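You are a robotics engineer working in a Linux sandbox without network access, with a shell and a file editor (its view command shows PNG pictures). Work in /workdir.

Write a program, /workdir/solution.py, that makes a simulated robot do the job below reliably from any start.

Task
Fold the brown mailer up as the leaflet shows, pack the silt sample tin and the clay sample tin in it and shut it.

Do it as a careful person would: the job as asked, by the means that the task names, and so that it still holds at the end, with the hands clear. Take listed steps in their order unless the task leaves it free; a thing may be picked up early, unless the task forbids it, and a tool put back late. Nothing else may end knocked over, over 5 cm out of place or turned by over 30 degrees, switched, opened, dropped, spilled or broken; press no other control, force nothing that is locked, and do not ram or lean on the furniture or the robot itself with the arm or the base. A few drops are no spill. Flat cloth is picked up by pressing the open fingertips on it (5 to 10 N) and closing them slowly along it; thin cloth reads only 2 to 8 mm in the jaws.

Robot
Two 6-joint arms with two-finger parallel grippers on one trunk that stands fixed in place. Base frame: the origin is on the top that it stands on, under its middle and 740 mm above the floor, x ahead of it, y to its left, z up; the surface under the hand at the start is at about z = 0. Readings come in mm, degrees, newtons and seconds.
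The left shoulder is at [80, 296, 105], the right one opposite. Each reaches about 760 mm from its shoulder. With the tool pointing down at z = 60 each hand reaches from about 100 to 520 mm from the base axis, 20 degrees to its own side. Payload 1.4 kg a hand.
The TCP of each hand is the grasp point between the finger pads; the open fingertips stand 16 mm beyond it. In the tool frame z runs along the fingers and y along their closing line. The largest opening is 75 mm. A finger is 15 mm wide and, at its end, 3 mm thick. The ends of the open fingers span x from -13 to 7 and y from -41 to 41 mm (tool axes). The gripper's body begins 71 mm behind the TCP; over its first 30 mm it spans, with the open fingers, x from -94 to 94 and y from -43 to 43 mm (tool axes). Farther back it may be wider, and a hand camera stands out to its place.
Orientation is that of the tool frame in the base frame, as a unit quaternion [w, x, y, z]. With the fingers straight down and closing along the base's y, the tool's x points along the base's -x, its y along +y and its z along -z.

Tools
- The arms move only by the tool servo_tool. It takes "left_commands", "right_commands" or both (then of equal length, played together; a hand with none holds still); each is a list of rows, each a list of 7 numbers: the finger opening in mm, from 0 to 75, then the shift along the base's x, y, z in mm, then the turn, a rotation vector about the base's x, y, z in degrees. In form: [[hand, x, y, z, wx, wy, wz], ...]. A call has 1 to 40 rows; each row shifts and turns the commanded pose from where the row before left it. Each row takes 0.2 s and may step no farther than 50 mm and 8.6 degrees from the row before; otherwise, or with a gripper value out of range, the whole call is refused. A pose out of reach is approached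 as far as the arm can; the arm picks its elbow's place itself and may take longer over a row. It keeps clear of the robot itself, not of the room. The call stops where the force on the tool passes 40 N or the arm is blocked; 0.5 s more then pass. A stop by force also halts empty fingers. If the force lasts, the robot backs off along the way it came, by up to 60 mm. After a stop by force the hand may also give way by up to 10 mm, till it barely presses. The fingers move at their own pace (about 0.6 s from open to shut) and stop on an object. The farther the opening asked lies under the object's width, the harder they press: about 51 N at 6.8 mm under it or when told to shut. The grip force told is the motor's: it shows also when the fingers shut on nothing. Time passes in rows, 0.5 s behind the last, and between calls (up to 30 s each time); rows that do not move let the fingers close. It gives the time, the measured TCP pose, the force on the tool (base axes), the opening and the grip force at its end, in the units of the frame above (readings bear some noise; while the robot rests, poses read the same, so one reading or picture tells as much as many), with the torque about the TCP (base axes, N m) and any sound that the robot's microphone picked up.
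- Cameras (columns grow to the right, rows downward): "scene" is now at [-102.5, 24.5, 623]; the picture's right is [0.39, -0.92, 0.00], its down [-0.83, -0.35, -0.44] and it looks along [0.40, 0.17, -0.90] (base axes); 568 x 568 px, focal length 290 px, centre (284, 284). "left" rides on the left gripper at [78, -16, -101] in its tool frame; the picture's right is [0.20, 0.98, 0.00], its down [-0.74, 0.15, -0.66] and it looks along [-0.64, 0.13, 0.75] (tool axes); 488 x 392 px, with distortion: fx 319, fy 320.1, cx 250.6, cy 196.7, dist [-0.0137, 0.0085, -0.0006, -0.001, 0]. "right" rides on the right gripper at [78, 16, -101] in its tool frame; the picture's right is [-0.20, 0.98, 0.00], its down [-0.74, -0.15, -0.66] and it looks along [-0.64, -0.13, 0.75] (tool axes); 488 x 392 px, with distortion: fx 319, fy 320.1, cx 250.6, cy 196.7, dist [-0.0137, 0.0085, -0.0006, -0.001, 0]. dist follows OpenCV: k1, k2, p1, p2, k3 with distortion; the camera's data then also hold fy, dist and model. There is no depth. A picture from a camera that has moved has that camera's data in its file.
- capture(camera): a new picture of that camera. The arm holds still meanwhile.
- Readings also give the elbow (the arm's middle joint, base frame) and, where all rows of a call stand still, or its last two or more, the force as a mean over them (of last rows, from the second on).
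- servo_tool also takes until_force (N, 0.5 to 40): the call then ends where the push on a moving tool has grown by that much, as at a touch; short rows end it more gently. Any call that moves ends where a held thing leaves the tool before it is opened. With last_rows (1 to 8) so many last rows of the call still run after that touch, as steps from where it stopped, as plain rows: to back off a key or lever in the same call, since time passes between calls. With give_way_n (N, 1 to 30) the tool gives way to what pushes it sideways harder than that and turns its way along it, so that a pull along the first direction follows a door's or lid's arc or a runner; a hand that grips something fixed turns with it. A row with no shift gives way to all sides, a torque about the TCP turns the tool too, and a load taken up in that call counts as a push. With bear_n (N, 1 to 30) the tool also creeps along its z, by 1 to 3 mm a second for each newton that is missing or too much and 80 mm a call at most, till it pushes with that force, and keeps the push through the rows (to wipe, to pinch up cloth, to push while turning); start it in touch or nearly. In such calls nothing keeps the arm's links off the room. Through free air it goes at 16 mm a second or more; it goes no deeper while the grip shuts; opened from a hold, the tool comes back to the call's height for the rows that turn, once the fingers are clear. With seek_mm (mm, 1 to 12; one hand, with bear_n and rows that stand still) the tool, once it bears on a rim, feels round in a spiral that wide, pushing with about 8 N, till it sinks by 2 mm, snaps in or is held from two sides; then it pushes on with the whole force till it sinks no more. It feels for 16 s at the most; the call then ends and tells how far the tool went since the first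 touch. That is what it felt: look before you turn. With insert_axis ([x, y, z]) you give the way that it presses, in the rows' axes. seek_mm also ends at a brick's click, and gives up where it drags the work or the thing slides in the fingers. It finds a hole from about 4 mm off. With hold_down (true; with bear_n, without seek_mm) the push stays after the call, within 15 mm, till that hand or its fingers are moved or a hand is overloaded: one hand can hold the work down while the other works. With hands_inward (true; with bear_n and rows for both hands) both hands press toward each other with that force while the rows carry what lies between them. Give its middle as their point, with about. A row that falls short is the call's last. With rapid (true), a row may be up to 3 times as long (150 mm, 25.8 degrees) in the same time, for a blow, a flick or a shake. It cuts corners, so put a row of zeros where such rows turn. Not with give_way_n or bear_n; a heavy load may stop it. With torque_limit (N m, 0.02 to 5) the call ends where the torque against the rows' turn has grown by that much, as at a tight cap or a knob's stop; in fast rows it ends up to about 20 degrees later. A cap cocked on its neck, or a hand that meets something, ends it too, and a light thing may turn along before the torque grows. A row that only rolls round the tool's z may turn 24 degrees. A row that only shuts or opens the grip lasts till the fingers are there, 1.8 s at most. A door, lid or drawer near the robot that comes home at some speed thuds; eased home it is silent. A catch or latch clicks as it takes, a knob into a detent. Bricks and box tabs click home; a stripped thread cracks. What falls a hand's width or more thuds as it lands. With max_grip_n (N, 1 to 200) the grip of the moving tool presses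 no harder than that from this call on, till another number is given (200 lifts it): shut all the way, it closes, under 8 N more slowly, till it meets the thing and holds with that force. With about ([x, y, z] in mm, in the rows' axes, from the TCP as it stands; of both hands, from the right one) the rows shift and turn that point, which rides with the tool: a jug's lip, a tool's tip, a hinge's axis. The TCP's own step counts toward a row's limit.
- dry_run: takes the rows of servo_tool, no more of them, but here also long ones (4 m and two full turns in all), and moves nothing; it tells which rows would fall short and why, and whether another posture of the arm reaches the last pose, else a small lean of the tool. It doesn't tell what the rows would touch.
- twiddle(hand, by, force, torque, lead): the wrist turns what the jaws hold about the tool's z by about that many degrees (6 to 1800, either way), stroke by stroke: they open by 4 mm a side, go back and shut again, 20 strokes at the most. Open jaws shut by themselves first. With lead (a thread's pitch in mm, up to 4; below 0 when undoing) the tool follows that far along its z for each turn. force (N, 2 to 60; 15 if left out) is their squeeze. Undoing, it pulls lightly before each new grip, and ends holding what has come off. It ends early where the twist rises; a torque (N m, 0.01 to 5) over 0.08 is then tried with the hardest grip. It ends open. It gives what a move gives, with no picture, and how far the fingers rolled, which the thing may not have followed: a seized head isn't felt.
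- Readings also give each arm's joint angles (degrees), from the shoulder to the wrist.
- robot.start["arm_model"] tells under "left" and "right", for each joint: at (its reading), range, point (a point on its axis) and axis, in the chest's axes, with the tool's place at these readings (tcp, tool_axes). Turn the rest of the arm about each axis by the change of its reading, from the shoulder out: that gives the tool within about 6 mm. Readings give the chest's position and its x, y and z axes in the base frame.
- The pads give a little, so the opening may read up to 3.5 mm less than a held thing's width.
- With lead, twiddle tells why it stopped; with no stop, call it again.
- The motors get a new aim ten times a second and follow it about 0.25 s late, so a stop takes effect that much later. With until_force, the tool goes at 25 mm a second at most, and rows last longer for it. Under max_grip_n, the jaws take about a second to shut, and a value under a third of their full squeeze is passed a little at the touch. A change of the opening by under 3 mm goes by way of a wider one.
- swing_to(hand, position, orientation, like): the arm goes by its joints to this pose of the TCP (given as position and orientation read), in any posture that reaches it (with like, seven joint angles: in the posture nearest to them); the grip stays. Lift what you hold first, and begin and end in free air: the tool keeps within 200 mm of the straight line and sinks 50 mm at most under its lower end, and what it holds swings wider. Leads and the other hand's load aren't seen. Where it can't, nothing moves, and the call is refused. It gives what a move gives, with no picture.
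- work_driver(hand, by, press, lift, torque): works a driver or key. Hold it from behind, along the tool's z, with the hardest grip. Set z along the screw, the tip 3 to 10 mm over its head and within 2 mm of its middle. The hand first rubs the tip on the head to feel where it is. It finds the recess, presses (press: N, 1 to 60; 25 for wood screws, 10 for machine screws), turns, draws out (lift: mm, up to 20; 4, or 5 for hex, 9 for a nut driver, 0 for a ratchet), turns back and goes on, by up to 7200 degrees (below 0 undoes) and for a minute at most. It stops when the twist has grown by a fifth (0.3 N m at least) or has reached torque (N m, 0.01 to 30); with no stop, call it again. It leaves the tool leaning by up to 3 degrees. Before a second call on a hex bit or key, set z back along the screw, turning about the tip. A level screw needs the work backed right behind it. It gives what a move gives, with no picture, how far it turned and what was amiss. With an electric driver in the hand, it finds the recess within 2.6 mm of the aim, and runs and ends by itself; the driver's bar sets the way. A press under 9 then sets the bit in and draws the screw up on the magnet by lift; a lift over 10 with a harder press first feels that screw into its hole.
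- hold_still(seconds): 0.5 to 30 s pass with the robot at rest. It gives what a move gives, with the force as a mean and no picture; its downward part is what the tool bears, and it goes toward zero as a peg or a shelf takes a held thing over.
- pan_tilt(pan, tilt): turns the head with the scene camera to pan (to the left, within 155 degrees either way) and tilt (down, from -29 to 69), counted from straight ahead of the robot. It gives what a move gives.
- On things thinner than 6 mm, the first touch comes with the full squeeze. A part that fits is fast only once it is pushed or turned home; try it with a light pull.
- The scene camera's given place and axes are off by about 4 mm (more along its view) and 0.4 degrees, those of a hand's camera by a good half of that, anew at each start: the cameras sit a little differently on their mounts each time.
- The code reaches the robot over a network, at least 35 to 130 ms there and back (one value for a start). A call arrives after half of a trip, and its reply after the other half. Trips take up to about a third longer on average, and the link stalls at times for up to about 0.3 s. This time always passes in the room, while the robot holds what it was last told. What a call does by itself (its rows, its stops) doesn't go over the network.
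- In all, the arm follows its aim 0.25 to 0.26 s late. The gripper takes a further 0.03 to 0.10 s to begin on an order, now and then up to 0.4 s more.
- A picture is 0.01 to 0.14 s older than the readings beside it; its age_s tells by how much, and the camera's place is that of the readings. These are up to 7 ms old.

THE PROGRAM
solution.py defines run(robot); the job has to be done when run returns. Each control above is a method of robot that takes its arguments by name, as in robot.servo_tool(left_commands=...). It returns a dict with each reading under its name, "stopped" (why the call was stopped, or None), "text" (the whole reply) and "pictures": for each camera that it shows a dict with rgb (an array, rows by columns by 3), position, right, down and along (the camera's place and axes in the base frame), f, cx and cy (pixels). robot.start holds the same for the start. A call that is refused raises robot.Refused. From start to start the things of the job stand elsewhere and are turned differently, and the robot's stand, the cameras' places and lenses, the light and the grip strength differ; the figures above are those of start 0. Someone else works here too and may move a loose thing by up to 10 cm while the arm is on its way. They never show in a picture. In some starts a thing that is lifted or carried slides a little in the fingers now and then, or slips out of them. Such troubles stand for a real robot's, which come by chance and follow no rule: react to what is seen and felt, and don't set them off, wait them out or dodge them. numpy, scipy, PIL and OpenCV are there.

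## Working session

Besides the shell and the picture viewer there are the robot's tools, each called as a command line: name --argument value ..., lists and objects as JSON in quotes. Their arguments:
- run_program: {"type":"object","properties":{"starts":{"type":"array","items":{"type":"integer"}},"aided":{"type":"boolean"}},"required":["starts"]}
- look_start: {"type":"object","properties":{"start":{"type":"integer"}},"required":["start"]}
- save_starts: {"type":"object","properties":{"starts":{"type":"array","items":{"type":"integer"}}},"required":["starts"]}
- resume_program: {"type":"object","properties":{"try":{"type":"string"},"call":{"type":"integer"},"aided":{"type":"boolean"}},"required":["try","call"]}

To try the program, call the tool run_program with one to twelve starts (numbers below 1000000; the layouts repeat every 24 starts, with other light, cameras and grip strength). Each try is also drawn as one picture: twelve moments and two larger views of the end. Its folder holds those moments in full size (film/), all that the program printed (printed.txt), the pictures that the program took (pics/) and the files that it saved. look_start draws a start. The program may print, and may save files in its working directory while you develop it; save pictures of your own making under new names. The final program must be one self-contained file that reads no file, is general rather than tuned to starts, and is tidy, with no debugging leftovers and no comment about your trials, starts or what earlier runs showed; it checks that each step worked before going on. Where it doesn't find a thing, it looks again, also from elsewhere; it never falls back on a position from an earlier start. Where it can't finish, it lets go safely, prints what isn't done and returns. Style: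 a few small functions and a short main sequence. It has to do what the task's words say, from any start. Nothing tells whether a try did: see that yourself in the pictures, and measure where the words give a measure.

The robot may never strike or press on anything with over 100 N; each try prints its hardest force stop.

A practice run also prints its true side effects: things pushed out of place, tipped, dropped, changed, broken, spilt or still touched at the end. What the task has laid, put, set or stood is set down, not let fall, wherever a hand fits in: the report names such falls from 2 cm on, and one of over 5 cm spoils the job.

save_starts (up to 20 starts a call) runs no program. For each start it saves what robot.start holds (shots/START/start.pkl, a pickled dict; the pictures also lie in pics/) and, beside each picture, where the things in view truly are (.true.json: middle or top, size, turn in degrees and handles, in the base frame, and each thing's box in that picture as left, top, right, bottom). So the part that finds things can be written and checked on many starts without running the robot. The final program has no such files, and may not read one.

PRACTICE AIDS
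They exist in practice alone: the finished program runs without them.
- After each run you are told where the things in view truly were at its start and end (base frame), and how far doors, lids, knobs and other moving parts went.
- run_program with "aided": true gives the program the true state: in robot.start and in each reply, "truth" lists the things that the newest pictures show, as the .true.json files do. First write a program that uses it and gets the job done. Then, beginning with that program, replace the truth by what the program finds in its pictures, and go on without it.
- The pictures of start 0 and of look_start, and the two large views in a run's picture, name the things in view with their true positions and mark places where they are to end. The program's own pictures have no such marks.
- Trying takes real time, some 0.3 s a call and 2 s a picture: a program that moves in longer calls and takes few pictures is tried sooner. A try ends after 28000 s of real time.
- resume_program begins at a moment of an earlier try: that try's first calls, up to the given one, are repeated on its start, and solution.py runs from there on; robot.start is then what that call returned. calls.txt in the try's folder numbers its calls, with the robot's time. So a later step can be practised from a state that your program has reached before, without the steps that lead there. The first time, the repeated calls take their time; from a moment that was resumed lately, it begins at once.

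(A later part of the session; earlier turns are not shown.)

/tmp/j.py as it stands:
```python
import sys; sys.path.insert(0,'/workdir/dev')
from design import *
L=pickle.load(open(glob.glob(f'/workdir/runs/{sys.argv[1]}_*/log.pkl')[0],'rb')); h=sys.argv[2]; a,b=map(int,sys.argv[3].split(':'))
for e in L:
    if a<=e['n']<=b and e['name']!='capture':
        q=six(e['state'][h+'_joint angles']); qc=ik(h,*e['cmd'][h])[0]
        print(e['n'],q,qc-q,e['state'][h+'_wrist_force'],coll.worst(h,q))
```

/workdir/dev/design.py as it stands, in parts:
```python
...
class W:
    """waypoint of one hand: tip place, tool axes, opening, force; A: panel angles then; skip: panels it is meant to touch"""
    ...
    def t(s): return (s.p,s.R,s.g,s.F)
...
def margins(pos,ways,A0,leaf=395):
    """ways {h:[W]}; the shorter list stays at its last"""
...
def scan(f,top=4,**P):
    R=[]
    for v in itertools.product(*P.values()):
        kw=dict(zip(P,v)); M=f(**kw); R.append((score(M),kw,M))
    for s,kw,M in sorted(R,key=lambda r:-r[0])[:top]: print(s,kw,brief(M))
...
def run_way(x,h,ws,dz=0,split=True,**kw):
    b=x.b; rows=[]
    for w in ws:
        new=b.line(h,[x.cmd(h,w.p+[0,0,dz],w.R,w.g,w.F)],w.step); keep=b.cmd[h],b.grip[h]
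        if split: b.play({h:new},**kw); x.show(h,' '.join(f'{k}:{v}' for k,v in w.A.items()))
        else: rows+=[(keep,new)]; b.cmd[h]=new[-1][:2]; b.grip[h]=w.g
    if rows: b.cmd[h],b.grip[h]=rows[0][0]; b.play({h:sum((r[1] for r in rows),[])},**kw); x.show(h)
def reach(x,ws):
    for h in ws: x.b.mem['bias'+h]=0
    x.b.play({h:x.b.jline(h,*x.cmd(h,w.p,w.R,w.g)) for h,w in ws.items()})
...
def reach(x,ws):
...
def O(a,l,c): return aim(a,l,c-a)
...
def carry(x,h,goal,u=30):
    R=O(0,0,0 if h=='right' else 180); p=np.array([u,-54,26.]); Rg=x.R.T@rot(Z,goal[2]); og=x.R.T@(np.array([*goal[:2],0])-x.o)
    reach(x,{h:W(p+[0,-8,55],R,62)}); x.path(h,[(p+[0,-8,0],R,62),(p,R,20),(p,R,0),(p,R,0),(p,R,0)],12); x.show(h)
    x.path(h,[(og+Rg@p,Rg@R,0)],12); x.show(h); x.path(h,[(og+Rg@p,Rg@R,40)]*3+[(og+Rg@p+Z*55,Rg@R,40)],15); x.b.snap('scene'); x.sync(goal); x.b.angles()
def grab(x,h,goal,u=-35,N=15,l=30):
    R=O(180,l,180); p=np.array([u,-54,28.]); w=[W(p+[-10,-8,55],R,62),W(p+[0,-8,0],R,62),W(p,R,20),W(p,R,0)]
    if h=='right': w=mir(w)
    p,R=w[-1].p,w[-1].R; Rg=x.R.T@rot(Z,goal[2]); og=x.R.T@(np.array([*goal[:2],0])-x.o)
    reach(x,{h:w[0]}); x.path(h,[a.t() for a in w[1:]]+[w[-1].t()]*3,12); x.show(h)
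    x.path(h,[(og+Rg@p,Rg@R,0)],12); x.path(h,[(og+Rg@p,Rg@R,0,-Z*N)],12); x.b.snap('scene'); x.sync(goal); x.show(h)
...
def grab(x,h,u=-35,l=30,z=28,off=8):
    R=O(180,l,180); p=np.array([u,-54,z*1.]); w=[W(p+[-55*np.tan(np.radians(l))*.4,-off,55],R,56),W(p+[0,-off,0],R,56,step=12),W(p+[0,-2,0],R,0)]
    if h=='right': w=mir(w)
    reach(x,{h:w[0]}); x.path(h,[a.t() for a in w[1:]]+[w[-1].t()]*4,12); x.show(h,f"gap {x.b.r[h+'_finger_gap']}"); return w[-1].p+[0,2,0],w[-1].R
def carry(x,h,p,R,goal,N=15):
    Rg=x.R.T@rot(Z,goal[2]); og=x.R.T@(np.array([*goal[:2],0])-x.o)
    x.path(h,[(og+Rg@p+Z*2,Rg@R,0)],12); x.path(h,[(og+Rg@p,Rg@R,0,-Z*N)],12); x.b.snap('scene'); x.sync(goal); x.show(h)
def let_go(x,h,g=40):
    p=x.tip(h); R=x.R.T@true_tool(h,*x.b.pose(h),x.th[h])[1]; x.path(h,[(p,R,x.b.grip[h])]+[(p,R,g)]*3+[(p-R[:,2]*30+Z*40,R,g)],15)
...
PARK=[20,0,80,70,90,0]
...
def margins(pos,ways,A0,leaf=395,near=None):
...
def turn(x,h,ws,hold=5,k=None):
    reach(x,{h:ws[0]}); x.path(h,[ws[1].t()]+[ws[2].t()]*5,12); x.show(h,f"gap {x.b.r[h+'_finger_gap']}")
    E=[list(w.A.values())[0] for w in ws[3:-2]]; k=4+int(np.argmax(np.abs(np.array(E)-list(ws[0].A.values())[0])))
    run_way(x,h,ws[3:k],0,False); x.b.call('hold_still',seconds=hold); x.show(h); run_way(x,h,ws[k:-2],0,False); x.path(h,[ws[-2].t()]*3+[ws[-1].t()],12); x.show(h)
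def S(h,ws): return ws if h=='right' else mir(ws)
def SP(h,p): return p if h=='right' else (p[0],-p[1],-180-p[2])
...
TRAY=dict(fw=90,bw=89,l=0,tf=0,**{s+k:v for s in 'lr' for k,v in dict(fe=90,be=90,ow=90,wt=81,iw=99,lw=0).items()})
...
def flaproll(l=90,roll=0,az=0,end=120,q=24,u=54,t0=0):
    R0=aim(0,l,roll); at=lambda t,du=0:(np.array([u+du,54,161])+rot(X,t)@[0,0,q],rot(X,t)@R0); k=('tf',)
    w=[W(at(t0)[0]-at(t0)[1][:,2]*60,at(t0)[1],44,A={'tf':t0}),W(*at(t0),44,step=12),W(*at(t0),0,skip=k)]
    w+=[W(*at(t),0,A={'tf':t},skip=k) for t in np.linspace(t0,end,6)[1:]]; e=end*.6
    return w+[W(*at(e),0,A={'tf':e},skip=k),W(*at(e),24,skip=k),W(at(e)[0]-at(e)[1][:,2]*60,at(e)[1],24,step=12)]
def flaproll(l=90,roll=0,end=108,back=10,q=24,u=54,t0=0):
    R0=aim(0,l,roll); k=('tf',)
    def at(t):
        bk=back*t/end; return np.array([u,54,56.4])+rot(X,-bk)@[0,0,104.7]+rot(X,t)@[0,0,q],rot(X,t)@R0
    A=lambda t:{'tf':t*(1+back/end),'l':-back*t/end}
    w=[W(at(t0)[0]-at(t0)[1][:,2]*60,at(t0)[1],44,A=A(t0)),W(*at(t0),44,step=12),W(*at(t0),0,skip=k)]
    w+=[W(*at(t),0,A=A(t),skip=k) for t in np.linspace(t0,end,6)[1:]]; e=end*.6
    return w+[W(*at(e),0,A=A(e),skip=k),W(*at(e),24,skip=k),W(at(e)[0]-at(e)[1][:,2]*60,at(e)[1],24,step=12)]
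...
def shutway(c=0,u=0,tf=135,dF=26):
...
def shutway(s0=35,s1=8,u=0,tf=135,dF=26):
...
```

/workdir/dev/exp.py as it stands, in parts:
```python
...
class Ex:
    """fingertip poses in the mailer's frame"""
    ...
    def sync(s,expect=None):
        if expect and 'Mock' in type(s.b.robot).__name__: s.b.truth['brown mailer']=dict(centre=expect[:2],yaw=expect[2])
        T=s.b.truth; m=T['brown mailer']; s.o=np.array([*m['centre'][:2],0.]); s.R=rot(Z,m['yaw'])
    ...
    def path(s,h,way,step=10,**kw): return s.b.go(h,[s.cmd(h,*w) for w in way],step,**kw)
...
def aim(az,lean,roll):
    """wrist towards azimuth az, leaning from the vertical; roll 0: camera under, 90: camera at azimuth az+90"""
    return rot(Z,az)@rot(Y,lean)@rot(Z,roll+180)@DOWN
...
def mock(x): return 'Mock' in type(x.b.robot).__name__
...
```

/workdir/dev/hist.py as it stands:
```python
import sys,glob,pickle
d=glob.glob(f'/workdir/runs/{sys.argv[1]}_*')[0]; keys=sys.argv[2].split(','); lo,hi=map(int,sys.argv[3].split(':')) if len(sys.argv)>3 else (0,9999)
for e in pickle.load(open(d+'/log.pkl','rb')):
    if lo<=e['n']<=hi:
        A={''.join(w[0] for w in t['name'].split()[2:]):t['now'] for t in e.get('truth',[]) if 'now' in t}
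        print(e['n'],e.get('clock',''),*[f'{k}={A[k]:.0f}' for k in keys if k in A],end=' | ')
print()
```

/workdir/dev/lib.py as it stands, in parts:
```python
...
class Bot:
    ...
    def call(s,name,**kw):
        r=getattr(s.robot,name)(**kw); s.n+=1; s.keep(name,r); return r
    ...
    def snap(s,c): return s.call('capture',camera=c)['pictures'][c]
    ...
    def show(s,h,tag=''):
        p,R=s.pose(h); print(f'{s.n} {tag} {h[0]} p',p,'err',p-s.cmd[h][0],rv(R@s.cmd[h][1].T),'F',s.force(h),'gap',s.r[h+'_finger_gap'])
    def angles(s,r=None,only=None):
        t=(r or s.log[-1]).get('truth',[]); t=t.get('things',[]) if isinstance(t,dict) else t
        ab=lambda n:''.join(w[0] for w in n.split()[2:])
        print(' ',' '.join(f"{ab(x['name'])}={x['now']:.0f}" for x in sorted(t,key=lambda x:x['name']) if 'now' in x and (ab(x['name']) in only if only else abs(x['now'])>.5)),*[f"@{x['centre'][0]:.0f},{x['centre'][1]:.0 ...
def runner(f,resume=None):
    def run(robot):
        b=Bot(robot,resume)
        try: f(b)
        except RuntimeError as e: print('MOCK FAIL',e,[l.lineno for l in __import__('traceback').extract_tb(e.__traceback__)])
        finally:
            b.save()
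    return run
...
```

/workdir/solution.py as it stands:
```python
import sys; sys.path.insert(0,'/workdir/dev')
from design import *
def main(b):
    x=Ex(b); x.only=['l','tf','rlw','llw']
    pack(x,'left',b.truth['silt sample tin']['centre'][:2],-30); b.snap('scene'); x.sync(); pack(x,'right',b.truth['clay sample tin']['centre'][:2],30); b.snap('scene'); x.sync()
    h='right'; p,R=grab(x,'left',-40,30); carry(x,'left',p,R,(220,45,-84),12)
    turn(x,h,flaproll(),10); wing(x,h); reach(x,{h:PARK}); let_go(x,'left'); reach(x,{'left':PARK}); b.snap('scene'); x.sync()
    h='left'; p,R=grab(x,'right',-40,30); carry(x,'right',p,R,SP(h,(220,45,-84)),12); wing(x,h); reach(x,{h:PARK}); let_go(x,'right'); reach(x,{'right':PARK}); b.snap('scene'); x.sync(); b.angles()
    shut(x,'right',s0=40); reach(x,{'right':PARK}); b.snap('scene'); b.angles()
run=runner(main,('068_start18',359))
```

resume_program --try "068_start18" --call 359 --aided true

```text
start 18: the program ran to its end; ended at 1003 s after 76 calls; force stops 0; side effects: none; picture: runs/070_start18/film.png
truly, at the start (base frame, mm): brown mailer middle [149.0, 2.0, 2.0], turned -61.0 degrees; silt sample tin middle [273.0, 283.0, 12.0], turned -64.0 degrees; brown mailer inside top [152.0, 4.0, 3.0], turned -61.0 degrees; clay sample tin middle [274.0, -199.0, 12.0], turned -17.0 degrees; brown mailer tuck flap middle [357.0, 117.0, 2.0], turned to -0.0 degrees (shut 90.0, open 0.0); brown mailer left lid wing middle [244.0, 165.0, 2.0], turned to 0.0 degrees (shut 90.0, open 0.0); brown mailer right inner wall middle [234.0, -153.0, 2.0], turned to 0.0 degrees (shut 90.0, open 0.0); brown mailer lid middle [290.0, 80.0, 2.0], turned to -0.0 degrees (shut 90.0, open 0.0); brown mailer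 right wall top middle [220.0, -126.0, 2.0], turned to 0.0 degrees (shut 90.0, open 0.0); mailer leaflet middle [522.0, 22.0, 133.0], turned -93.0 degrees; brown mailer right back ear middle [271.0, -54.0, 2.0], turned to 0.0 degrees (shut 90.0, open 0.0); brown mailer right outer wall middle [205.0, -99.0, 2.0], turned to -0.0 degrees (shut 90.0, open 0.0); brown mailer left back ear middle [167.0, 136.0, 2.0], turned to 0.0 degrees (shut 90.0, open 0.0); brown mailer right lid wing middle [338.0, -5.0, 2.0], turned to 0.0 degrees (shut 90.0, open 0.0); brown mailer back wall middle [220.0, 42.0, 2.0], turned to -0.0 degrees (shut 90.0, open 0.0); brown mailer right front ear middle [131.0, -131.0, 2.0], turned to -0.0 degrees (shut 90.0, open 0.0)
truly, at the end (base frame, mm): brown mailer right lid wing middle [200.0, -136.0, 83.0], turned to -24.1 degrees (shut 90.0, open 0.0); brown mailer left lid wing middle [213.0, 55.0, 82.0], turned to -19.2 degrees (shut 90.0, open 0.0); brown mailer right wall top middle [195.0, -125.0, 57.0], turned to 83.7 degrees (shut 90.0, open 0.0); mailer leaflet middle [522.0, 22.0, 133.0], turned -93.0 degrees; brown mailer lid middle [205.0, -41.0, 75.0], turned to 67.9 degrees (shut 90.0, open 0.0); brown mailer left wall top middle [207.0, 45.0, 57.0], turned to 88.4 degrees (shut 90.0, open 0.0); brown mailer tuck flap middle [153.0, -37.0, 70.0], turned to 103.0 degrees (shut 90.0, open 0.0); brown mailer front wall middle [147.0, -37.0, 29.0], turned to 89.2 degrees (shut 90.0, open 0.0)
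truly, parts that move: brown mailer tuck flap turns from 90 (shut) to 0 (open) degrees: -0 at the start, -0 to 141.9 on the way, 103 at the end; brown mailer left lid wing turns from 90 (shut) to 0 (open) degrees: 0 at the start, -32 to 23.3 on the way, -19.2 at the end; brown mailer right inner wall turns from 90 (shut) to 0 (open) degrees: 0 at the start, 0 to 98.2 on the way, 95.5 at the end; brown mailer lid turns from 90 (shut) to 0 (open) degrees: -0 at the start, -10.6 to 88.7 on the way, 67.9 at the end; brown mailer right wall top turns from 90 (shut) to 0 (open) degrees: 0 at the start, 0 to 83.7 on the way, 83.7 at the end; brown mailer right back ear turns from 90 (shut) to 0 (open) degrees: 0 at the start, 0 to 0 on the way, 0 at the end; brown mailer right outer wall turns from 90 (shut) to 0 (open) degrees: -0 at the start, -0 to 89.6 on the way, 89.5 at the end; brown mailer left back ear turns from 90 (shut) to 0 (open) degrees: 0 at the start, 0 to 0 on the way, 0 at the end
w:120 l [-64.2  61.5 108.2] F [-2.5 -3.8  3. ]  llw=19 l=14 tf=66 @218,-43,2 -95 t1
407 llw:135 l [-58.2  59.5 107.6] F [ 2.6 -2.7 -1.6]  llw=21 l=13 tf=66 @218,-43,2 -96 t1
408 llw:145 l [-51.4  55.1 107.2] F [ 0.3 -3.8 -0.3]  llw=22 l=14 tf=66 @218,-43,2 -96 t1
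409 11.8 l [-48.9  56.2 107.1] F [-1.2 -2.8 -0.3]  llw=23 l=8 tf=66 @218,-43,2 -96 t1
410  l [-48.9  56.2 106.9] F [-1.3 -2.5  0.5]  llw=23 l=8 tf=66 @218,-43,2 -96 t1
411  l [-125.3   34.1  117.3] F [ 7.2 -1.3 -3.7]  llw=13 l=1 tf=65 @212,-38,2 -92 t0
  bw=91 fw=91 liw=99 llw=8 lwt=80 l=-1 riw=98 rlw=3 rwt=81 tf=65 @213,-39,2 -93 t0
417 {'l': 0, 'tf': 66} g50 50.4 r [  2.   55.3 173.8] F [-1.4  0.6 -2.4]  llw=8 l=-0 rlw=3 tf=72 @213,-39,2 -93 t0
418 {'l': 8, 'tf': 90} g45 45.5 r [  2.   33.6 157.8] F [-0.8  1.1 -4.4]  llw=8 l=12 rlw=3 tf=95 @213,-39,2 -93 t0
419 {'l': 15, 'tf': 112} g36 36.7 r [  1.   21.3 143.3] F [-0.7  1.  -5.2]  llw=8 l=8 rlw=3 tf=116 @213,-39,2 -93 t0
   ! 420 ['stopped in row 4 (right hand): the held thing left the tool; the commanded pose is now the measured one']
421 {'l': 22, 'tf': 130} g24 24.2 r [  0.1  13.1 131.9] F [-1.1  0.3 -4.3]  llw=8 l=20 rlw=3 tf=136 @213,-39,2 -93 t0
422 {'l': 35, 'tf': 135} g23 23.7 r [ -1.1   0.8 121.1] F [-0.5 -0.1 -5.2]  llw=6 l=29 rlw=3 tf=141 @211,-38,2 -93 t0
423 {'l': 50, 'tf': 135} g23 23.8 r [ -2.  -12.3 105.3] F [ 0.2 -0.3 -4.5]  llw=-1 l=44 rlw=-7 tf=141 @211,-38,2 -93 t0
424 {'l': 62, 'tf': 135} g24 23.9 r [ -3.2 -20.2  89.7] F [ 1.5 -1.5 -3.4]  llw=-10 l=56 rlw=-16 tf=142 @211,-38,2 -93 t0
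425 {'l': 73, 'tf': 135} g24 25.1 r [ -3.1 -24.6  72.6] F [ 1.9 -2.1 -2.6]  llw=-20 l=70 rlw=-25 tf=140 @211,-39,2 -93 t0
426 {'l': 73, 'tf': 107} g45 45.2 r [ -0.1 -37.1  69. ] F [ 0.3 -3.7 -0.7]  llw=-19 l=68 rlw=-24 tf=112 @206,-41,2 -94 t0
427 {'l': 76, 'tf': 104} g60 60.5 r [  0.7 -46.5  64.8] F [ 0.3 -2.8 -2.7]  llw=-20 l=69 rlw=-25 tf=105 @201,-40,2 -94 t0
428 {'l': 83, 'tf': 97} g60 60.5 r [  1.  -49.7  59. ] F [-0.2 -2.1 -4.6]  llw=-26 l=78 rlw=-30 tf=101 @201,-40,2 -94 t0
429 {'l': 90, 'tf': 90} g60 60.5 r [  1.1 -51.1  51.9] F [ -0.2  -1.1 -10.7]  llw=-31 l=87 rlw=-35 tf=93 @201,-40,2 -94 t0
431 l:90 tf:90 r [  0.9 -53.8  57.1] F [-0.1 -1.9  2.7]  llw=-30 l=85 rlw=-34 tf=94 @201,-40,2 -94 t0
432 l:90 tf:90 r [  0.8 -55.7 118. ] F [-0.1 -1.6  4.1]  llw=-19 l=68 rlw=-24 tf=103 @201,-40,2 -94 t0
433  r [  0.6 -55.6 118.3] F [-0.1 -1.2  3.6]  llw=-19 l=68 rlw=-24 tf=103 @201,-40,2 -94 t0
  fw=89 llw=-19 lwt=88 l=68 rlw=-24 rwt=84 tf=103
```

```bash
cd /workdir; cat >> dev/design.py <<'E'
def wingfork(l=80,z=106,g=54,gs=12):
    R=aim(0,l,0); k=('rlw','l'); F=lambda u,v,gg=g:np.array([u,v+gg/2+1.5,z])
    w=[W(F(150,76)+Z*15,R,g,A={'rlw':0}),W(F(106,68),R,g,step=12)]
    w+=[W(F(u,v,gg),R,gg,[*f,0],{'rlw':e},k) for e,u,v,gg,f in ((5,108,50,g,(0,-1.5)),(25,108,34,g,(0,-2.5)),(50,101,21,g,(-1,-2)),(75,89,15,g,(-2,-1)),(100,74,19,g,(-2,0)),(120,63,25,42,(-2,1)),(135,56,30,33,(-1,1)))]
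    m=lambda u,gg:np.array([u,56-gg/2,z])
    return w+[W(m(51,24),R,24,[-1,0,0],{'rlw':145},k),W(m(49,gs),R,gs,None,{'rlw':160},k),W(m(70,36),R,36,None,{'rlw':110},k),W(m(125,44)+Z*15,R,44,None,{'rlw':95},k,12)]
def wing(x,h):
    ws=S(h,wingfork()); reach(x,{h:ws[0]}); run_way(x,h,ws[1:4],0,False); run_way(x,h,ws[4:-3]); x.path(h,[ws[-3].t()]*4); x.show(h,str(x.b.r[h+'_finger_gap'])); x.b.call('hold_still',seconds=10); x.show(h); x.path(h,[ws[-2].t(),ws[-1].t()],6); x.show(h)
E
python3 dev/mock.py 068_start18 359; grep -n "rlw:" runs/070_start18/printed.txt | head
```

```text
 
mock time 145 calls 440
17:389 rlw:120 r [ 64.8  50.4 105.6] F [-1.6  0.2  1.5]  l=4 rlw=5 tf=66 @221,54,2 -80 t0
18:390 rlw:135 r [ 58.   51.9 104.5] F [-0.6 -0.8 -0.1]  l=4 rlw=4 tf=66 @220,54,2 -80 t0
19:391 rlw:145 r [ 51.5  48.  105. ] F [-1.6 -1.8 -1.5]  l=5 rlw=3 tf=66 @220,53,2 -80 t0
```

resume_program --try "068_start18" --call 359 --aided true

```text
start 18: the program ran to its end; ended at 1010 s after 83 calls; force stops 0; side effects: none; picture: runs/071_start18/film.png
truly, at the start (base frame, mm): brown mailer middle [149.0, 2.0, 2.0], turned -61.0 degrees; silt sample tin middle [273.0, 283.0, 12.0], turned -64.0 degrees; brown mailer inside top [152.0, 4.0, 3.0], turned -61.0 degrees; clay sample tin middle [274.0, -199.0, 12.0], turned -17.0 degrees; brown mailer tuck flap middle [357.0, 117.0, 2.0], turned to -0.0 degrees (shut 90.0, open 0.0); brown mailer left lid wing middle [244.0, 165.0, 2.0], turned to 0.0 degrees (shut 90.0, open 0.0); brown mailer right inner wall middle [234.0, -153.0, 2.0], turned to 0.0 degrees (shut 90.0, open 0.0); brown mailer lid middle [290.0, 80.0, 2.0], turned to -0.0 degrees (shut 90.0, open 0.0); brown mailer right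 wall top middle [220.0, -126.0, 2.0], turned to 0.0 degrees (shut 90.0, open 0.0); mailer leaflet middle [522.0, 22.0, 133.0], turned -93.0 degrees; brown mailer right back ear middle [271.0, -54.0, 2.0], turned to 0.0 degrees (shut 90.0, open 0.0); brown mailer right outer wall middle [205.0, -99.0, 2.0], turned to -0.0 degrees (shut 90.0, open 0.0); brown mailer left back ear middle [167.0, 136.0, 2.0], turned to 0.0 degrees (shut 90.0, open 0.0); brown mailer right lid wing middle [338.0, -5.0, 2.0], turned to 0.0 degrees (shut 90.0, open 0.0); brown mailer back wall middle [220.0, 42.0, 2.0], turned to -0.0 degrees (shut 90.0, open 0.0); brown mailer right front ear middle [131.0, -131.0, 2.0], turned to -0.0 degrees (shut 90.0, open 0.0)
truly, at the end (base frame, mm): brown mailer right lid wing middle [207.0, -138.0, 77.0], turned to -30.4 degrees (shut 90.0, open 0.0); mailer leaflet middle [522.0, 22.0, 133.0], turned -93.0 degrees; brown mailer lid middle [214.0, -44.0, 67.0], turned to 77.6 degrees (shut 90.0, open 0.0); brown mailer left wall top middle [219.0, 41.0, 57.0], turned to 80.5 degrees (shut 90.0, open 0.0); brown mailer left inner wall middle [219.0, 37.0, 31.0], turned to 98.7 degrees (shut 90.0, open 0.0); brown mailer tuck flap middle [162.0, -40.0, 53.0], turned to 99.3 degrees (shut 90.0, open 0.0); brown mailer front wall middle [158.0, -39.0, 29.0], turned to 89.1 degrees (shut 90.0, open 0.0)
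truly, parts that move: brown mailer tuck flap turns from 90 (shut) to 0 (open) degrees: -0 at the start, -0 to 140.9 on the way, 99.3 at the end; brown mailer left lid wing turns from 90 (shut) to 0 (open) degrees: 0 at the start, -3.3 to 162.4 on the way, 95 at the end; brown mailer right inner wall turns from 90 (shut) to 0 (open) degrees: 0 at the start, 0 to 98.2 on the way, 95.9 at the end; brown mailer lid turns from 90 (shut) to 0 (open) degrees: -0 at the start, -13 to 88.7 on the way, 77.6 at the end; brown mailer right wall top turns from 90 (shut) to 0 (open) degrees: 0 at the start, 0 to 83.3 on the way, 83.3 at the end; brown mailer right back ear turns from 90 (shut) to 0 (open) degrees: 0 at the start, 0 to 0 on the way, 0 at the end; brown mailer right outer wall turns from 90 (shut) to 0 (open) degrees: -0 at the start, -0 to 89.6 on the way, 89.5 at the end; brown mailer left back ear turns from 90 (shut) to 0 (open) degrees: 0 at the start, 0 to 0 on the way, 0 at the end
  47.6 107.4] F [0.3 1.8 1.7]  llw=136 l=-4 tf=66 @215,-43,2 -95 t0
414 llw:145 l [-50.6  42.1 106.4] F [-0.4  1.3  2.3]  llw=142 l=-3 tf=66 @215,-43,2 -95 t0
415 12.3 l [-48.5  48.8 106.5] F [-1.3  1.   2.5]  llw=162 l=-3 tf=66 @215,-43,2 -95 t0
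416  l [-48.   48.6 106.4] F [-3.   0.8  2.9]  llw=162 l=-3 tf=66 @215,-43,2 -95 t0
417  l [-124.    35.7  119.7] F [ 4.1 -1.8 -2.9]  llw=95 l=-1 tf=66 @215,-43,2 -95 t0
  bw=91 fw=91 liw=99 llw=95 lwt=80 l=-1 riw=98 rlw=3 rwt=81 tf=66 @215,-43,2 -95 t0
423 {'l': 0, 'tf': 66} g50 50.4 r [  0.7  54.3 175.6] F [-2.7  0.8 -4.5]  llw=95 l=-0 rlw=3 tf=70 @215,-43,2 -95 t0
424 {'l': 8, 'tf': 90} g45 45.5 r [  0.5  33.2 159. ] F [-2.   1.  -5.5]  llw=95 l=11 rlw=3 tf=92 @215,-43,2 -95 t0
425 {'l': 15, 'tf': 112} g36 36.7 r [ -0.1  20.5 143.4] F [ 0.1  0.9 -4.1]  llw=95 l=8 rlw=3 tf=115 @215,-43,2 -95 t0
   ! 426 ['stopped in row 4 (right hand): the held thing left the tool; the commanded pose is now the measured one']
427 {'l': 22, 'tf': 130} g24 24.2 r [ -0.7  12.9 133.4] F [-1.4  0.2 -5.5]  llw=95 l=19 rlw=3 tf=134 @215,-42,2 -95 t0
   ! 428 ['stopped in row 5 (right hand): the held thing left the tool; the commanded pose is now the measured one']
429 {'l': 35, 'tf': 135} g23 23.0 r [ -1.6  -0.  120.3] F [-0.3  0.3 -4. ]  llw=95 l=31 rlw=1 tf=141 @214,-42,2 -95 t0
430 {'l': 50, 'tf': 135} g23 23.1 r [ -2.7 -14.1 103.9] F [ 0.8 -0.4 -3.3]  llw=95 l=46 rlw=-9 tf=141 @214,-42,2 -95 t0
431 {'l': 62, 'tf': 135} g24 24.4 r [ -3.4 -20.9  87.3] F [ 2.  -3.5  0.1]  llw=95 l=59 rlw=-19 tf=139 @214,-42,2 -95 t0
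432 {'l': 73, 'tf': 135} g24 24.4 r [ -3.9 -25.7  72.1] F [ 1.3 -0.7 -2.6]  llw=95 l=71 rlw=-26 tf=138 @214,-42,2 -95 t0
433 {'l': 73, 'tf': 107} g45 45.2 r [  0.4 -38.8  68. ] F [ 0.2 -2.4 -1.3]  llw=95 l=70 rlw=-26 tf=104 @213,-44,2 -95 t0
434 {'l': 76, 'tf': 104} g60 60.5 r [  1.1 -46.3  64.3] F [-0.4 -3.3 -0.7]  llw=95 l=72 rlw=-27 tf=103 @212,-44,2 -95 t0
435 {'l': 83, 'tf': 97} g60 60.5 r [  1.4 -49.5  58.2] F [ 0.1 -3.3 -2.3]  llw=95 l=80 rlw=-32 tf=101 @212,-44,2 -95 t0
436 {'l': 90, 'tf': 90} g60 60.6 r [  1.5 -51.1  50.2] F [-0.4 -2.6 -6.5]  llw=95 l=89 rlw=-36 tf=91 @212,-44,2 -95 t0
438 l:90 tf:90 r [  1.  -53.2  57.1] F [-0.4 -2.   4.1]  llw=95 l=85 rlw=-34 tf=94 @212,-44,2 -95 t0
439 l:90 tf:90 r [  0.9 -56.2 119. ] F [-0.1 -0.8  1.7]  llw=95 l=78 rlw=-30 tf=99 @213,-44,2 -95 t0
440  r [  0.8 -56.2 119.2] F [ 0.  -0.7  1.3]  llw=95 l=78 rlw=-30 tf=99 @213,-44,2 -95 t0
  fw=89 liw=99 lwt=80 l=78 rlw=-30 tf=99
```

```bash
cd /workdir; grep "rlw:\|llw:" runs/071_start18/printed.txt | cut -c1-130
```

```text
389 rlw:50 r [100.   45.4 107.4] F [ 1.1 -0.1  1.1]  l=2 rlw=9 tf=66 @222,52,2 -80 t0
390 rlw:75 r [ 88.7  42.5 107.1] F [-3.1 -1.1 -1.4]  l=4 rlw=10 tf=66 @222,52,2 -80 t0
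391 rlw:100 r [ 73.7  46.5 108.6] F [-4.  -0.2 -1.8]  l=2 rlw=5 tf=66 @221,51,2 -80 t0
392 rlw:120 r [ 62.8  50.1 108.1] F [ 0.4 -0.7  2.1]  l=3 rlw=4 tf=66 @221,51,2 -80 t0
393 rlw:135 r [ 57.   51.7 107.8] F [-3.3 -0.5 -0.9]  l=4 rlw=4 tf=66 @221,51,2 -80 t0
394 rlw:145 r [ 50.9  49.1 107.8] F [ 1.7 -2.2  1.5]  l=5 rlw=3 tf=66 @221,51,2 -80 t0
409 llw:50 l [-100.6   49.6  106.1] F [ 0.7 -1.3  1.3]  llw=44 l=7 tf=66 @215,-43,2 -95 t0
410 llw:75 l [-87.7  43.1 106.4] F [-3.  -0.8  3. ]  llw=72 l=5 tf=66 @215,-43,2 -95 t0
411 llw:100 l [-73.7  45.8 108.2] F [2.5 1.3 1.3]  llw=98 l=1 tf=66 @215,-43,2 -95 t0
412 llw:120 l [-62.4  48.1 108.1] F [1.5 1.3 1.1]  llw=123 l=-2 tf=66 @215,-43,2 -95 t0
413 llw:135 l [-55.5  47.6 107.4] F [0.3 1.8 1.7]  llw=136 l=-4 tf=66 @215,-43,2 -95 t0
414 llw:145 l [-50.6  42.1 106.4] F [-0.4  1.3  2.3]  llw=142 l=-3 tf=66 @215,-43,2 -95 t0
```

```bash
cd /workdir; sed -n 8,18p runs/071_start18/printed.txt | cut -c1-150; python3 /tmp/j.py 071 right 386:391; python3 dev/hist.py 071 rlw,l,tf 384:391
```

```text
372  r [29.9 -2.4 13.7] F [  1.    0.2 -10.4]  llw=-3 l=-1 rlw=-6 tf=46 @215,7,1 -115 t0
  MOCK transit right 374 [52.2 62.9 -8.2 77.6] 3
377 gap 2.5 l [-40.3 -56.5  28.2] F [ 0.4  0.1 -1.2]  llw=-3 l=-1 rlw=-6 tf=35 @215,0,2 -119 t0
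380  l [-42.6 -51.6  26.4] F [ 0.   0.2 -9.1]  l=-1 rlw=-6 tf=35 @216,45,2 -84 t0
382 gap 2.1 r [ 54.2  56.3 190.4] F [-0.7 -1.5 -1.7]  l=4 rlw=-6 tf=3 @216,45,2 -84 t0
383  r [ 53.2  46.  151.1] F [0.8 0.9 1.5]  l=-1 rlw=-6 tf=112 @218,47,2 -83 t0
384  r [ 53.3  46.1 151. ] F [0.3 1.1 1.5]  l=-1 rlw=-6 tf=113 @218,47,2 -83 t0
385  r [ 53.4  40.3 172.9] F [ 0.2  1.2 -1. ]  l=2 rlw=-6 tf=68 @218,46,2 -83 t0
386  r [113.6  43.4 171.6] F [-1.3 -0.2 -0.7]  l=1 rlw=-6 tf=66 @218,46,2 -83 t0
388  r [106.4  55.  106.1] F [ 0.  -0.4 -1. ]  l=-1 rlw=2 tf=66 @222,52,2 -79 t0
389 rlw:50 r [100.   45.4 107.4] F [ 1.1 -0.1  1.1]  l=2 rlw=9 tf=66 @222,52,2 -80 t0
386 [ 16.2 -18.8 162.5 -51.3  11.5 -67.8] [-0.2  0.2 -0.1  0.3 -0.3 -0.2] [-0.2, 1.3, 1.7] ('own', 36, 15, 5, 'mast', 224, 5, 0)
387 [  8.    9.  116.9  50.1  11.5 -86.3] [ 0.1 -0.1  0.5 -2.   0.3  1.7] [-1.4, -0.7, -0.1] ('own', 153, 15, 9, 'mast', 228, 5, 0)
388 [ 17.7  -4.6 141.1  -0.2  15.  -44. ] [-0.1  0.1 -0.4  0.7  0.1 -0.4] [3.3, -1.1, 0.2] ('own', 114, 15, 6, 'mast', 224, 5, 0)
389 [ 19.7  -7.6 144.3  -5.7  16.9 -39.6] [ 0.   0.2  0.3 -0.4 -0.2  0.5] [3.5, -0.6, -0.2] ('own', 103, 15, 5, 'mast', 224, 5, 0)
390 [ 22.7  -8.6 147.2 -14.8  20.1 -33.1] [ 0.   0.4 -0.4  0.8 -0.7 -0.2] [3.5, -1.3, -0.7] ('own', 93, 15, 5, 'mast', 223, 5, 0)
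391 [ 25.7  -6.9 146.9 -20.9  22.9 -28.8] [-0.1  0.7 -0.5  0.2 -0.4 -0.1] [0.2, -0.6, 1.4] ('own', 94, 15, 5, 'mast', 223, 5, 0)
384 872.1 rlw=-6 l=-1 tf=113 | 385 874.1 rlw=-6 l=2 tf=68 | 386 876.8 rlw=-6 l=1 tf=66 | 387 879.6 rlw=-6 l=1 tf=66 | 388 882.6 rlw=2 l=-1 tf=66 | 389 883.9 rlw=9 l=2 tf=66 | 390 885.1 rlw=10 l=4 tf=66 | 391 886.2 rlw=5 l=2 tf=66 | 
```

View /workdir/runs/071_start18/film.png

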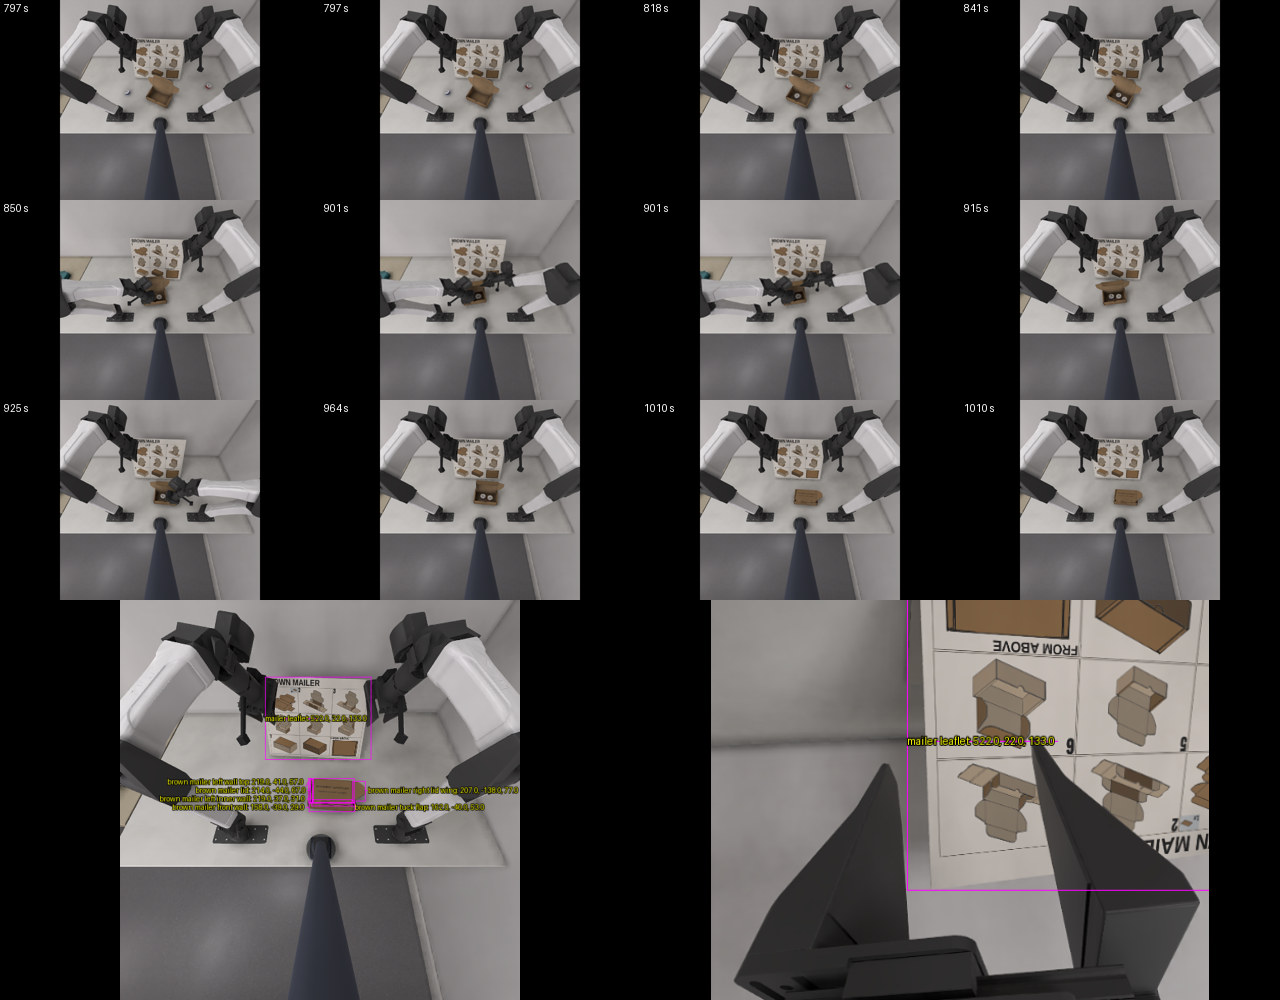

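```bash
cd /workdir; cat >> dev/design.py <<'E'
_wf=wingfork
def wingfork(**kw):
    w=_wf(**kw); w[0].p[1]+=8; w[1].p[1]+=16; return w
def pack(x,h,c,u):
    T=lambda p:x.R.T@(np.array(p,float)-x.o); s=SIDE[h]; az=np.degrees(np.arctan2(300*s-c[1],60-c[0])); R=x.R.T@O(0,0,az); R2=O(0,0,90+90*s)
    reach(x,{h:W(T([*c,60]),R,75)}); x.path(h,[(T([*c,7]),R,75)]+[(T([*c,7]),R,0)]*4+[(T([*c,90]),R,0)],20)
    reach(x,{h:W([-190*s,-10,85],R2,0)}); x.path(h,[([u,-2,85],R2,0),([u,-2,20],R2,0)],20); x.path(h,[([u,-2,10],R2,0)],4); x.show(h); x.path(h,[([u,-2,10],R2,56)]*3+[([u,-2,85],R2,56),([-190*s,-10,85],R2,56)],20)
def wing(x,h):
    ws=S(h,wingfork()); reach(x,{h:ws[0]}); run_way(x,h,ws[1:6],0,False); run_way(x,h,ws[6:-3],0,False); x.path(h,[ws[-3].t()]*4); x.b.call('hold_still',seconds=7); x.show(h); x.path(h,[ws[-2].t(),ws[-1].t()],8); x.show(h)
def shut(x,h,**kw):
    ws=S(h,shutway(**kw)); reach(x,{h:ws[0]})
    for a,c in ((1,5),(5,9),(9,11),(11,13)): run_way(x,h,ws[a:c],0,False)
    x.b.call('hold_still',seconds=10); x.show(h); run_way(x,h,ws[-2:]); x.b.call('hold_still',seconds=8); x.show(h)
E
cat > solution.py <<'E'
import sys; sys.path.insert(0,'/workdir/dev')
from design import *
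def main(b):
    x=Ex(b); x.only=['l','tf','rlw','llw','fw','bw']
    pack(x,'left',b.truth['silt sample tin']['centre'][:2],-30); x.sync(); pack(x,'right',b.truth['clay sample tin']['centre'][:2],30); x.sync()
    h='right'; p,R=grab(x,'left',-40,30); carry(x,'left',p,R,(215,45,-86),12)
    turn(x,h,flaproll(),7); x.sync(); wing(x,h); reach(x,{h:PARK}); let_go(x,'left'); reach(x,{'left':PARK}); x.sync()
    h='left'; p,R=grab(x,'right',-40,30); carry(x,'right',p,R,SP(h,(215,45,-86)),12); wing(x,h); reach(x,{h:PARK}); let_go(x,'right'); x.sync(); b.angles()
    shut(x,'right',s0=40); reach(x,{'right':PARK}); b.snap('scene'); b.angles()
run=runner(main,('068_start18',359))
E
python3 dev/mock.py 068_start18 359
```

```text
  MOCK call 369 {'both': (-0.3, 9)}
  MOCK call 370 {'both': (-4.5, 2)}
  MOCK call 371 {'both': (-4.5, 0)} 
mock time 126 calls 415
```

resume_program --try "068_start18" --call 359 --aided true

```text
start 18: the program ran to its end; ended at 829 s after 11 calls; force stops 0; side effects: clay tin is still touched; picture: runs/072_start18/film.png
truly, at the start (base frame, mm): brown mailer middle [149.0, 2.0, 2.0], turned -61.0 degrees; silt sample tin middle [273.0, 283.0, 12.0], turned -64.0 degrees; brown mailer inside top [152.0, 4.0, 3.0], turned -61.0 degrees; clay sample tin middle [274.0, -199.0, 12.0], turned -17.0 degrees; brown mailer tuck flap middle [357.0, 117.0, 2.0], turned to -0.0 degrees (shut 90.0, open 0.0); brown mailer left lid wing middle [244.0, 165.0, 2.0], turned to 0.0 degrees (shut 90.0, open 0.0); brown mailer right inner wall middle [234.0, -153.0, 2.0], turned to 0.0 degrees (shut 90.0, open 0.0); brown mailer lid middle [290.0, 80.0, 2.0], turned to -0.0 degrees (shut 90.0, open 0.0); brown mailer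 right wall top middle [220.0, -126.0, 2.0], turned to 0.0 degrees (shut 90.0, open 0.0); mailer leaflet middle [522.0, 22.0, 133.0], turned -93.0 degrees; brown mailer right back ear middle [271.0, -54.0, 2.0], turned to 0.0 degrees (shut 90.0, open 0.0); brown mailer right outer wall middle [205.0, -99.0, 2.0], turned to -0.0 degrees (shut 90.0, open 0.0); brown mailer left back ear middle [167.0, 136.0, 2.0], turned to 0.0 degrees (shut 90.0, open 0.0); brown mailer right lid wing middle [338.0, -5.0, 2.0], turned to 0.0 degrees (shut 90.0, open 0.0); brown mailer back wall middle [220.0, 42.0, 2.0], turned to -0.0 degrees (shut 90.0, open 0.0); brown mailer right front ear middle [131.0, -131.0, 2.0], turned to -0.0 degrees (shut 90.0, open 0.0)
truly, at the end (base frame, mm): brown mailer middle [212.0, 8.0, 2.0], turned -114.0 degrees; silt sample tin middle [277.0, 289.0, 12.0], turned -74.0 degrees; clay sample tin middle [196.0, -23.0, 62.0], turned 73.0 degrees; brown mailer right wall top middle [177.0, -70.0, 57.0], turned to 81.0 degrees (shut 90.0, open 0.0); brown mailer right inner wall middle [179.0, -66.0, 31.0], turned to 98.2 degrees (shut 90.0, open 0.0); brown mailer right outer wall middle [176.0, -73.0, 29.0], turned to 89.5 degrees (shut 90.0, open 0.0); brown mailer front wall middle [163.0, 30.0, 29.0], turned to 91.3 degrees (shut 90.0, open 0.0); brown mailer right back ear middle [208.0, -83.0, 30.0], turned to 89.5 degrees (shut 90.0, open 0.0); brown mailer lid middle [273.0, -19.0, 108.0], turned to 0.2 degrees (shut 90.0, open 0.0); brown mailer back wall middle [265.0, -15.0, 29.0], turned to 83.1 degrees (shut 90.0, open 0.0); brown mailer right lid wing middle [236.0, -109.0, 109.0], turned to -6.1 degrees (shut 90.0, open 0.0); brown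 mailer left wall top middle [247.0, 86.0, 57.0], turned to 80.4 degrees (shut 90.0, open 0.0); brown mailer left inner wall middle [245.0, 82.0, 31.0], turned to 98.8 degrees (shut 90.0, open 0.0); brown mailer tuck flap middle [265.0, -16.0, 179.0], turned to 45.7 degrees (shut 90.0, open 0.0); brown mailer left back ear middle [278.0, 72.0, 30.0], turned to 89.5 degrees (shut 90.0, open 0.0); mailer leaflet middle [522.0, 22.0, 133.0], turned -93.0 degrees
truly, parts that move: brown mailer tuck flap turns from 90 (shut) to 0 (open) degrees: -0 at the start, -0 to 88.2 on the way, 45.7 at the end; brown mailer left lid wing turns from 90 (shut) to 0 (open) degrees: 0 at the start, -3.1 to 0 on the way, -3.1 at the end; brown mailer right inner wall turns from 90 (shut) to 0 (open) degrees: 0 at the start, 0 to 98.2 on the way, 98.2 at the end; brown mailer lid turns from 90 (shut) to 0 (open) degrees: -0 at the start, -3.2 to 6.1 on the way, 0.2 at the end; brown mailer right wall top turns from 90 (shut) to 0 (open) degrees: 0 at the start, 0 to 81 on the way, 81 at the end; brown mailer right back ear turns from 90 (shut) to 0 (open) degrees: 0 at the start, 0 to 89.5 on the way, 89.5 at the end; brown mailer right outer wall turns from 90 (shut) to 0 (open) degrees: -0 at the start, -0 to 89.6 on the way, 89.5 at the end; brown mailer left back ear turns from 90 (shut) to 0 (open) degrees: 0 at the start, 0 to 89.5 on the way, 89.5 at the end
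   ! 361 ['stopped in row 12 (left hand): the held thing left the tool; the commanded pose is now the measured one']
   ! 364 ['the left forearm leant on something, up to 8 N']
   ! 365 ['the left forearm leant on something, up to 4 N']
365  l [-26.1   2.9  13.4] F [-2.6 -0.5 -7.1]  bw=88 fw=91 llw=-3 l=-3 rlw=-6 tf=88 @218,6,12 -117 t11
   ! 366 ['the left forearm leant on something, up to 4 N']
   ! 370 ['right hand out of reach, approached as far as the arm can: row 11 (row 11: the arm would meet the other arm; short by 9.0 mm and 0.0 degrees)']
MOCK FAIL blocked [87, 5, 444, 25, 67, 57]
```

```bash
cd /workdir; cat >> dev/design.py <<'E'
def packway(u,c,l=0,v=-3):
    R=O(-90,l,c); return [W([190,-10,85],R,44),W([110,v,85],R,44),W([u,v,85],R,44),W([u,v,45],R,44),W([u,v,10],R,44),W([u,v,10],R,56),W([u,v,85],R,56)]
E
cat > /tmp/a.py <<'E'
import sys; sys.path.insert(0,'/workdir/dev')
from design import *
for pos in ((215,0,-90),(215,0,-64),(215,0,-116),(215,45,-86)):
  for u in (30,-30):
    print(pos,u); scan(lambda c,l:margins(pos,{'right':packway(u,c,l)},TRAY),top=2,c=(0,-30,-60,-90,-120,180),l=(0,))
E
python3 /tmp/a.py
```

```text
(215, 0, -90) 30
-4 {'c': 0, 'l': 0} jr=(16,6,3) cr=(5,5,'l',[-65,-52,-58]) arm=(-4,5,'right','tf')
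-31 {'c': -30, 'l': 0} jr=(15,2,3) cr=(-1,6,'tf',[-60,-34,-85]) arm=(-31,4,'right','tf')
(215, 0, -90) -30
10 {'c': 0, 'l': 0} jr=(10,2,3) cr=(5,5,'llw',[-65,-52,-58]) arm=(24,5,'right','tf')
-2 {'c': -30, 'l': 0} jr=(10,6,3) cr=(-1,6,'tf',[-60,-34,-85]) arm=(1,4,'right','tf')
(215, 0, -64) 30
-27 {'c': 0, 'l': 0} jr=(16,2,3) cr=(5,5,'l',[-65,-52,-58]) arm=(-27,4,'right','tf')
-30 {'c': -60, 'l': 0} jr=(15,6,3) cr=(-15,5,'tf',[-44,0,-166]) arm=(-24,4,'right','tf')
(215, 0, -64) -30
9 {'c': 0, 'l': 0} jr=(13,6,3) cr=(5,5,'llw',[-65,-52,-58]) arm=(9,4,'right','tf')
-11 {'c': -30, 'l': 0} jr=(11,2,3) cr=(-1,6,'tf',[-60,-34,-85]) arm=(-11,4,'right','tf')
(215, 0, -116) 30
10 {'c': 0, 'l': 0} jr=(16,6,3) cr=(5,5,'l',[-65,-52,-58]) arm=(23,4,'right','tf') sr=(24,0)
-4 {'c': -30, 'l': 0} jr=(15,0,3) cr=(-1,6,'tf',[-60,-34,-85]) arm=(-4,4,'right','tf')
(215, 0, -116) -30
10 {'c': 0, 'l': 0} jr=(9,2,3) cr=(5,5,'llw',[-65,-52,-58]) arm=(24,5,'right','tf') sr=(24,0)
-2 {'c': -30, 'l': 0} jr=(10,2,3) cr=(-1,6,'tf',[-60,-34,-85]) arm=(1,4,'right','tf')
(215, 45, -86) 30
-5 {'c': 0, 'l': 0} jr=(12,2,3) cr=(5,5,'l',[-65,-52,-58]) arm=(-5,5,'right','tf')
-31 {'c': -30, 'l': 0} jr=(12,6,3) cr=(-1,6,'tf',[-60,-34,-85]) arm=(-31,5,'right','tf')
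(215, 45, -86) -30
4.5 {'c': 0, 'l': 0} jr=(3,2,3) cr=(5,5,'llw',[-65,-52,-58]) arm=(23,4,'right','tf')
-2 {'c': -30, 'l': 0} jr=(2,2,3) cr=(-1,6,'tf',[-60,-34,-85]) arm=(1,4,'right','tf')
```

```bash
cd /workdir; cat >> dev/design.py <<'E'
def pack(x,h,name):
    T=lambda p:x.R.T@(np.array(p,float)-x.o); s=SIDE[h]; R2=O(0,0,90+90*s); u=28*s
    for k in range(3):
        c=x.b.truth[name]['centre'][:2]; az=np.degrees(np.arctan2(300*s-c[1],60-c[0])); R=x.R.T@O(0,0,az)
        reach(x,{h:W(T([*c,60]),R,75)}); x.path(h,[(T([*c,6]),R,75)]+[(T([*c,6]),R,0)]*5+[(T([*c,90]),R,0)],20); x.show(h,str(x.b.r[h+'_finger_gap']))
        if x.b.r[h+'_finger_gap']>30 or mock(x): break
    reach(x,{h:W([-190*s,-10,85],R2,0)}); x.path(h,[([u,-3,85],R2,0),([u,-3,20],R2,0)],20); x.path(h,[([u,-3,9],R2,0)],4); x.show(h); x.path(h,[([u,-3,9],R2,56)]*3+[([u,-3,85],R2,56),([-190*s,-10,85],R2,56)],20); reach(x,{h:PARK})
E
sed -i "s/    pack(x,'left'.*/    pack(x,'left','silt sample tin'); x.sync(); pack(x,'right','clay sample tin'); x.sync()/" solution.py;  python3 dev/mock.py 068_start18 359
```

```text
 
mock time 135 calls 417
```

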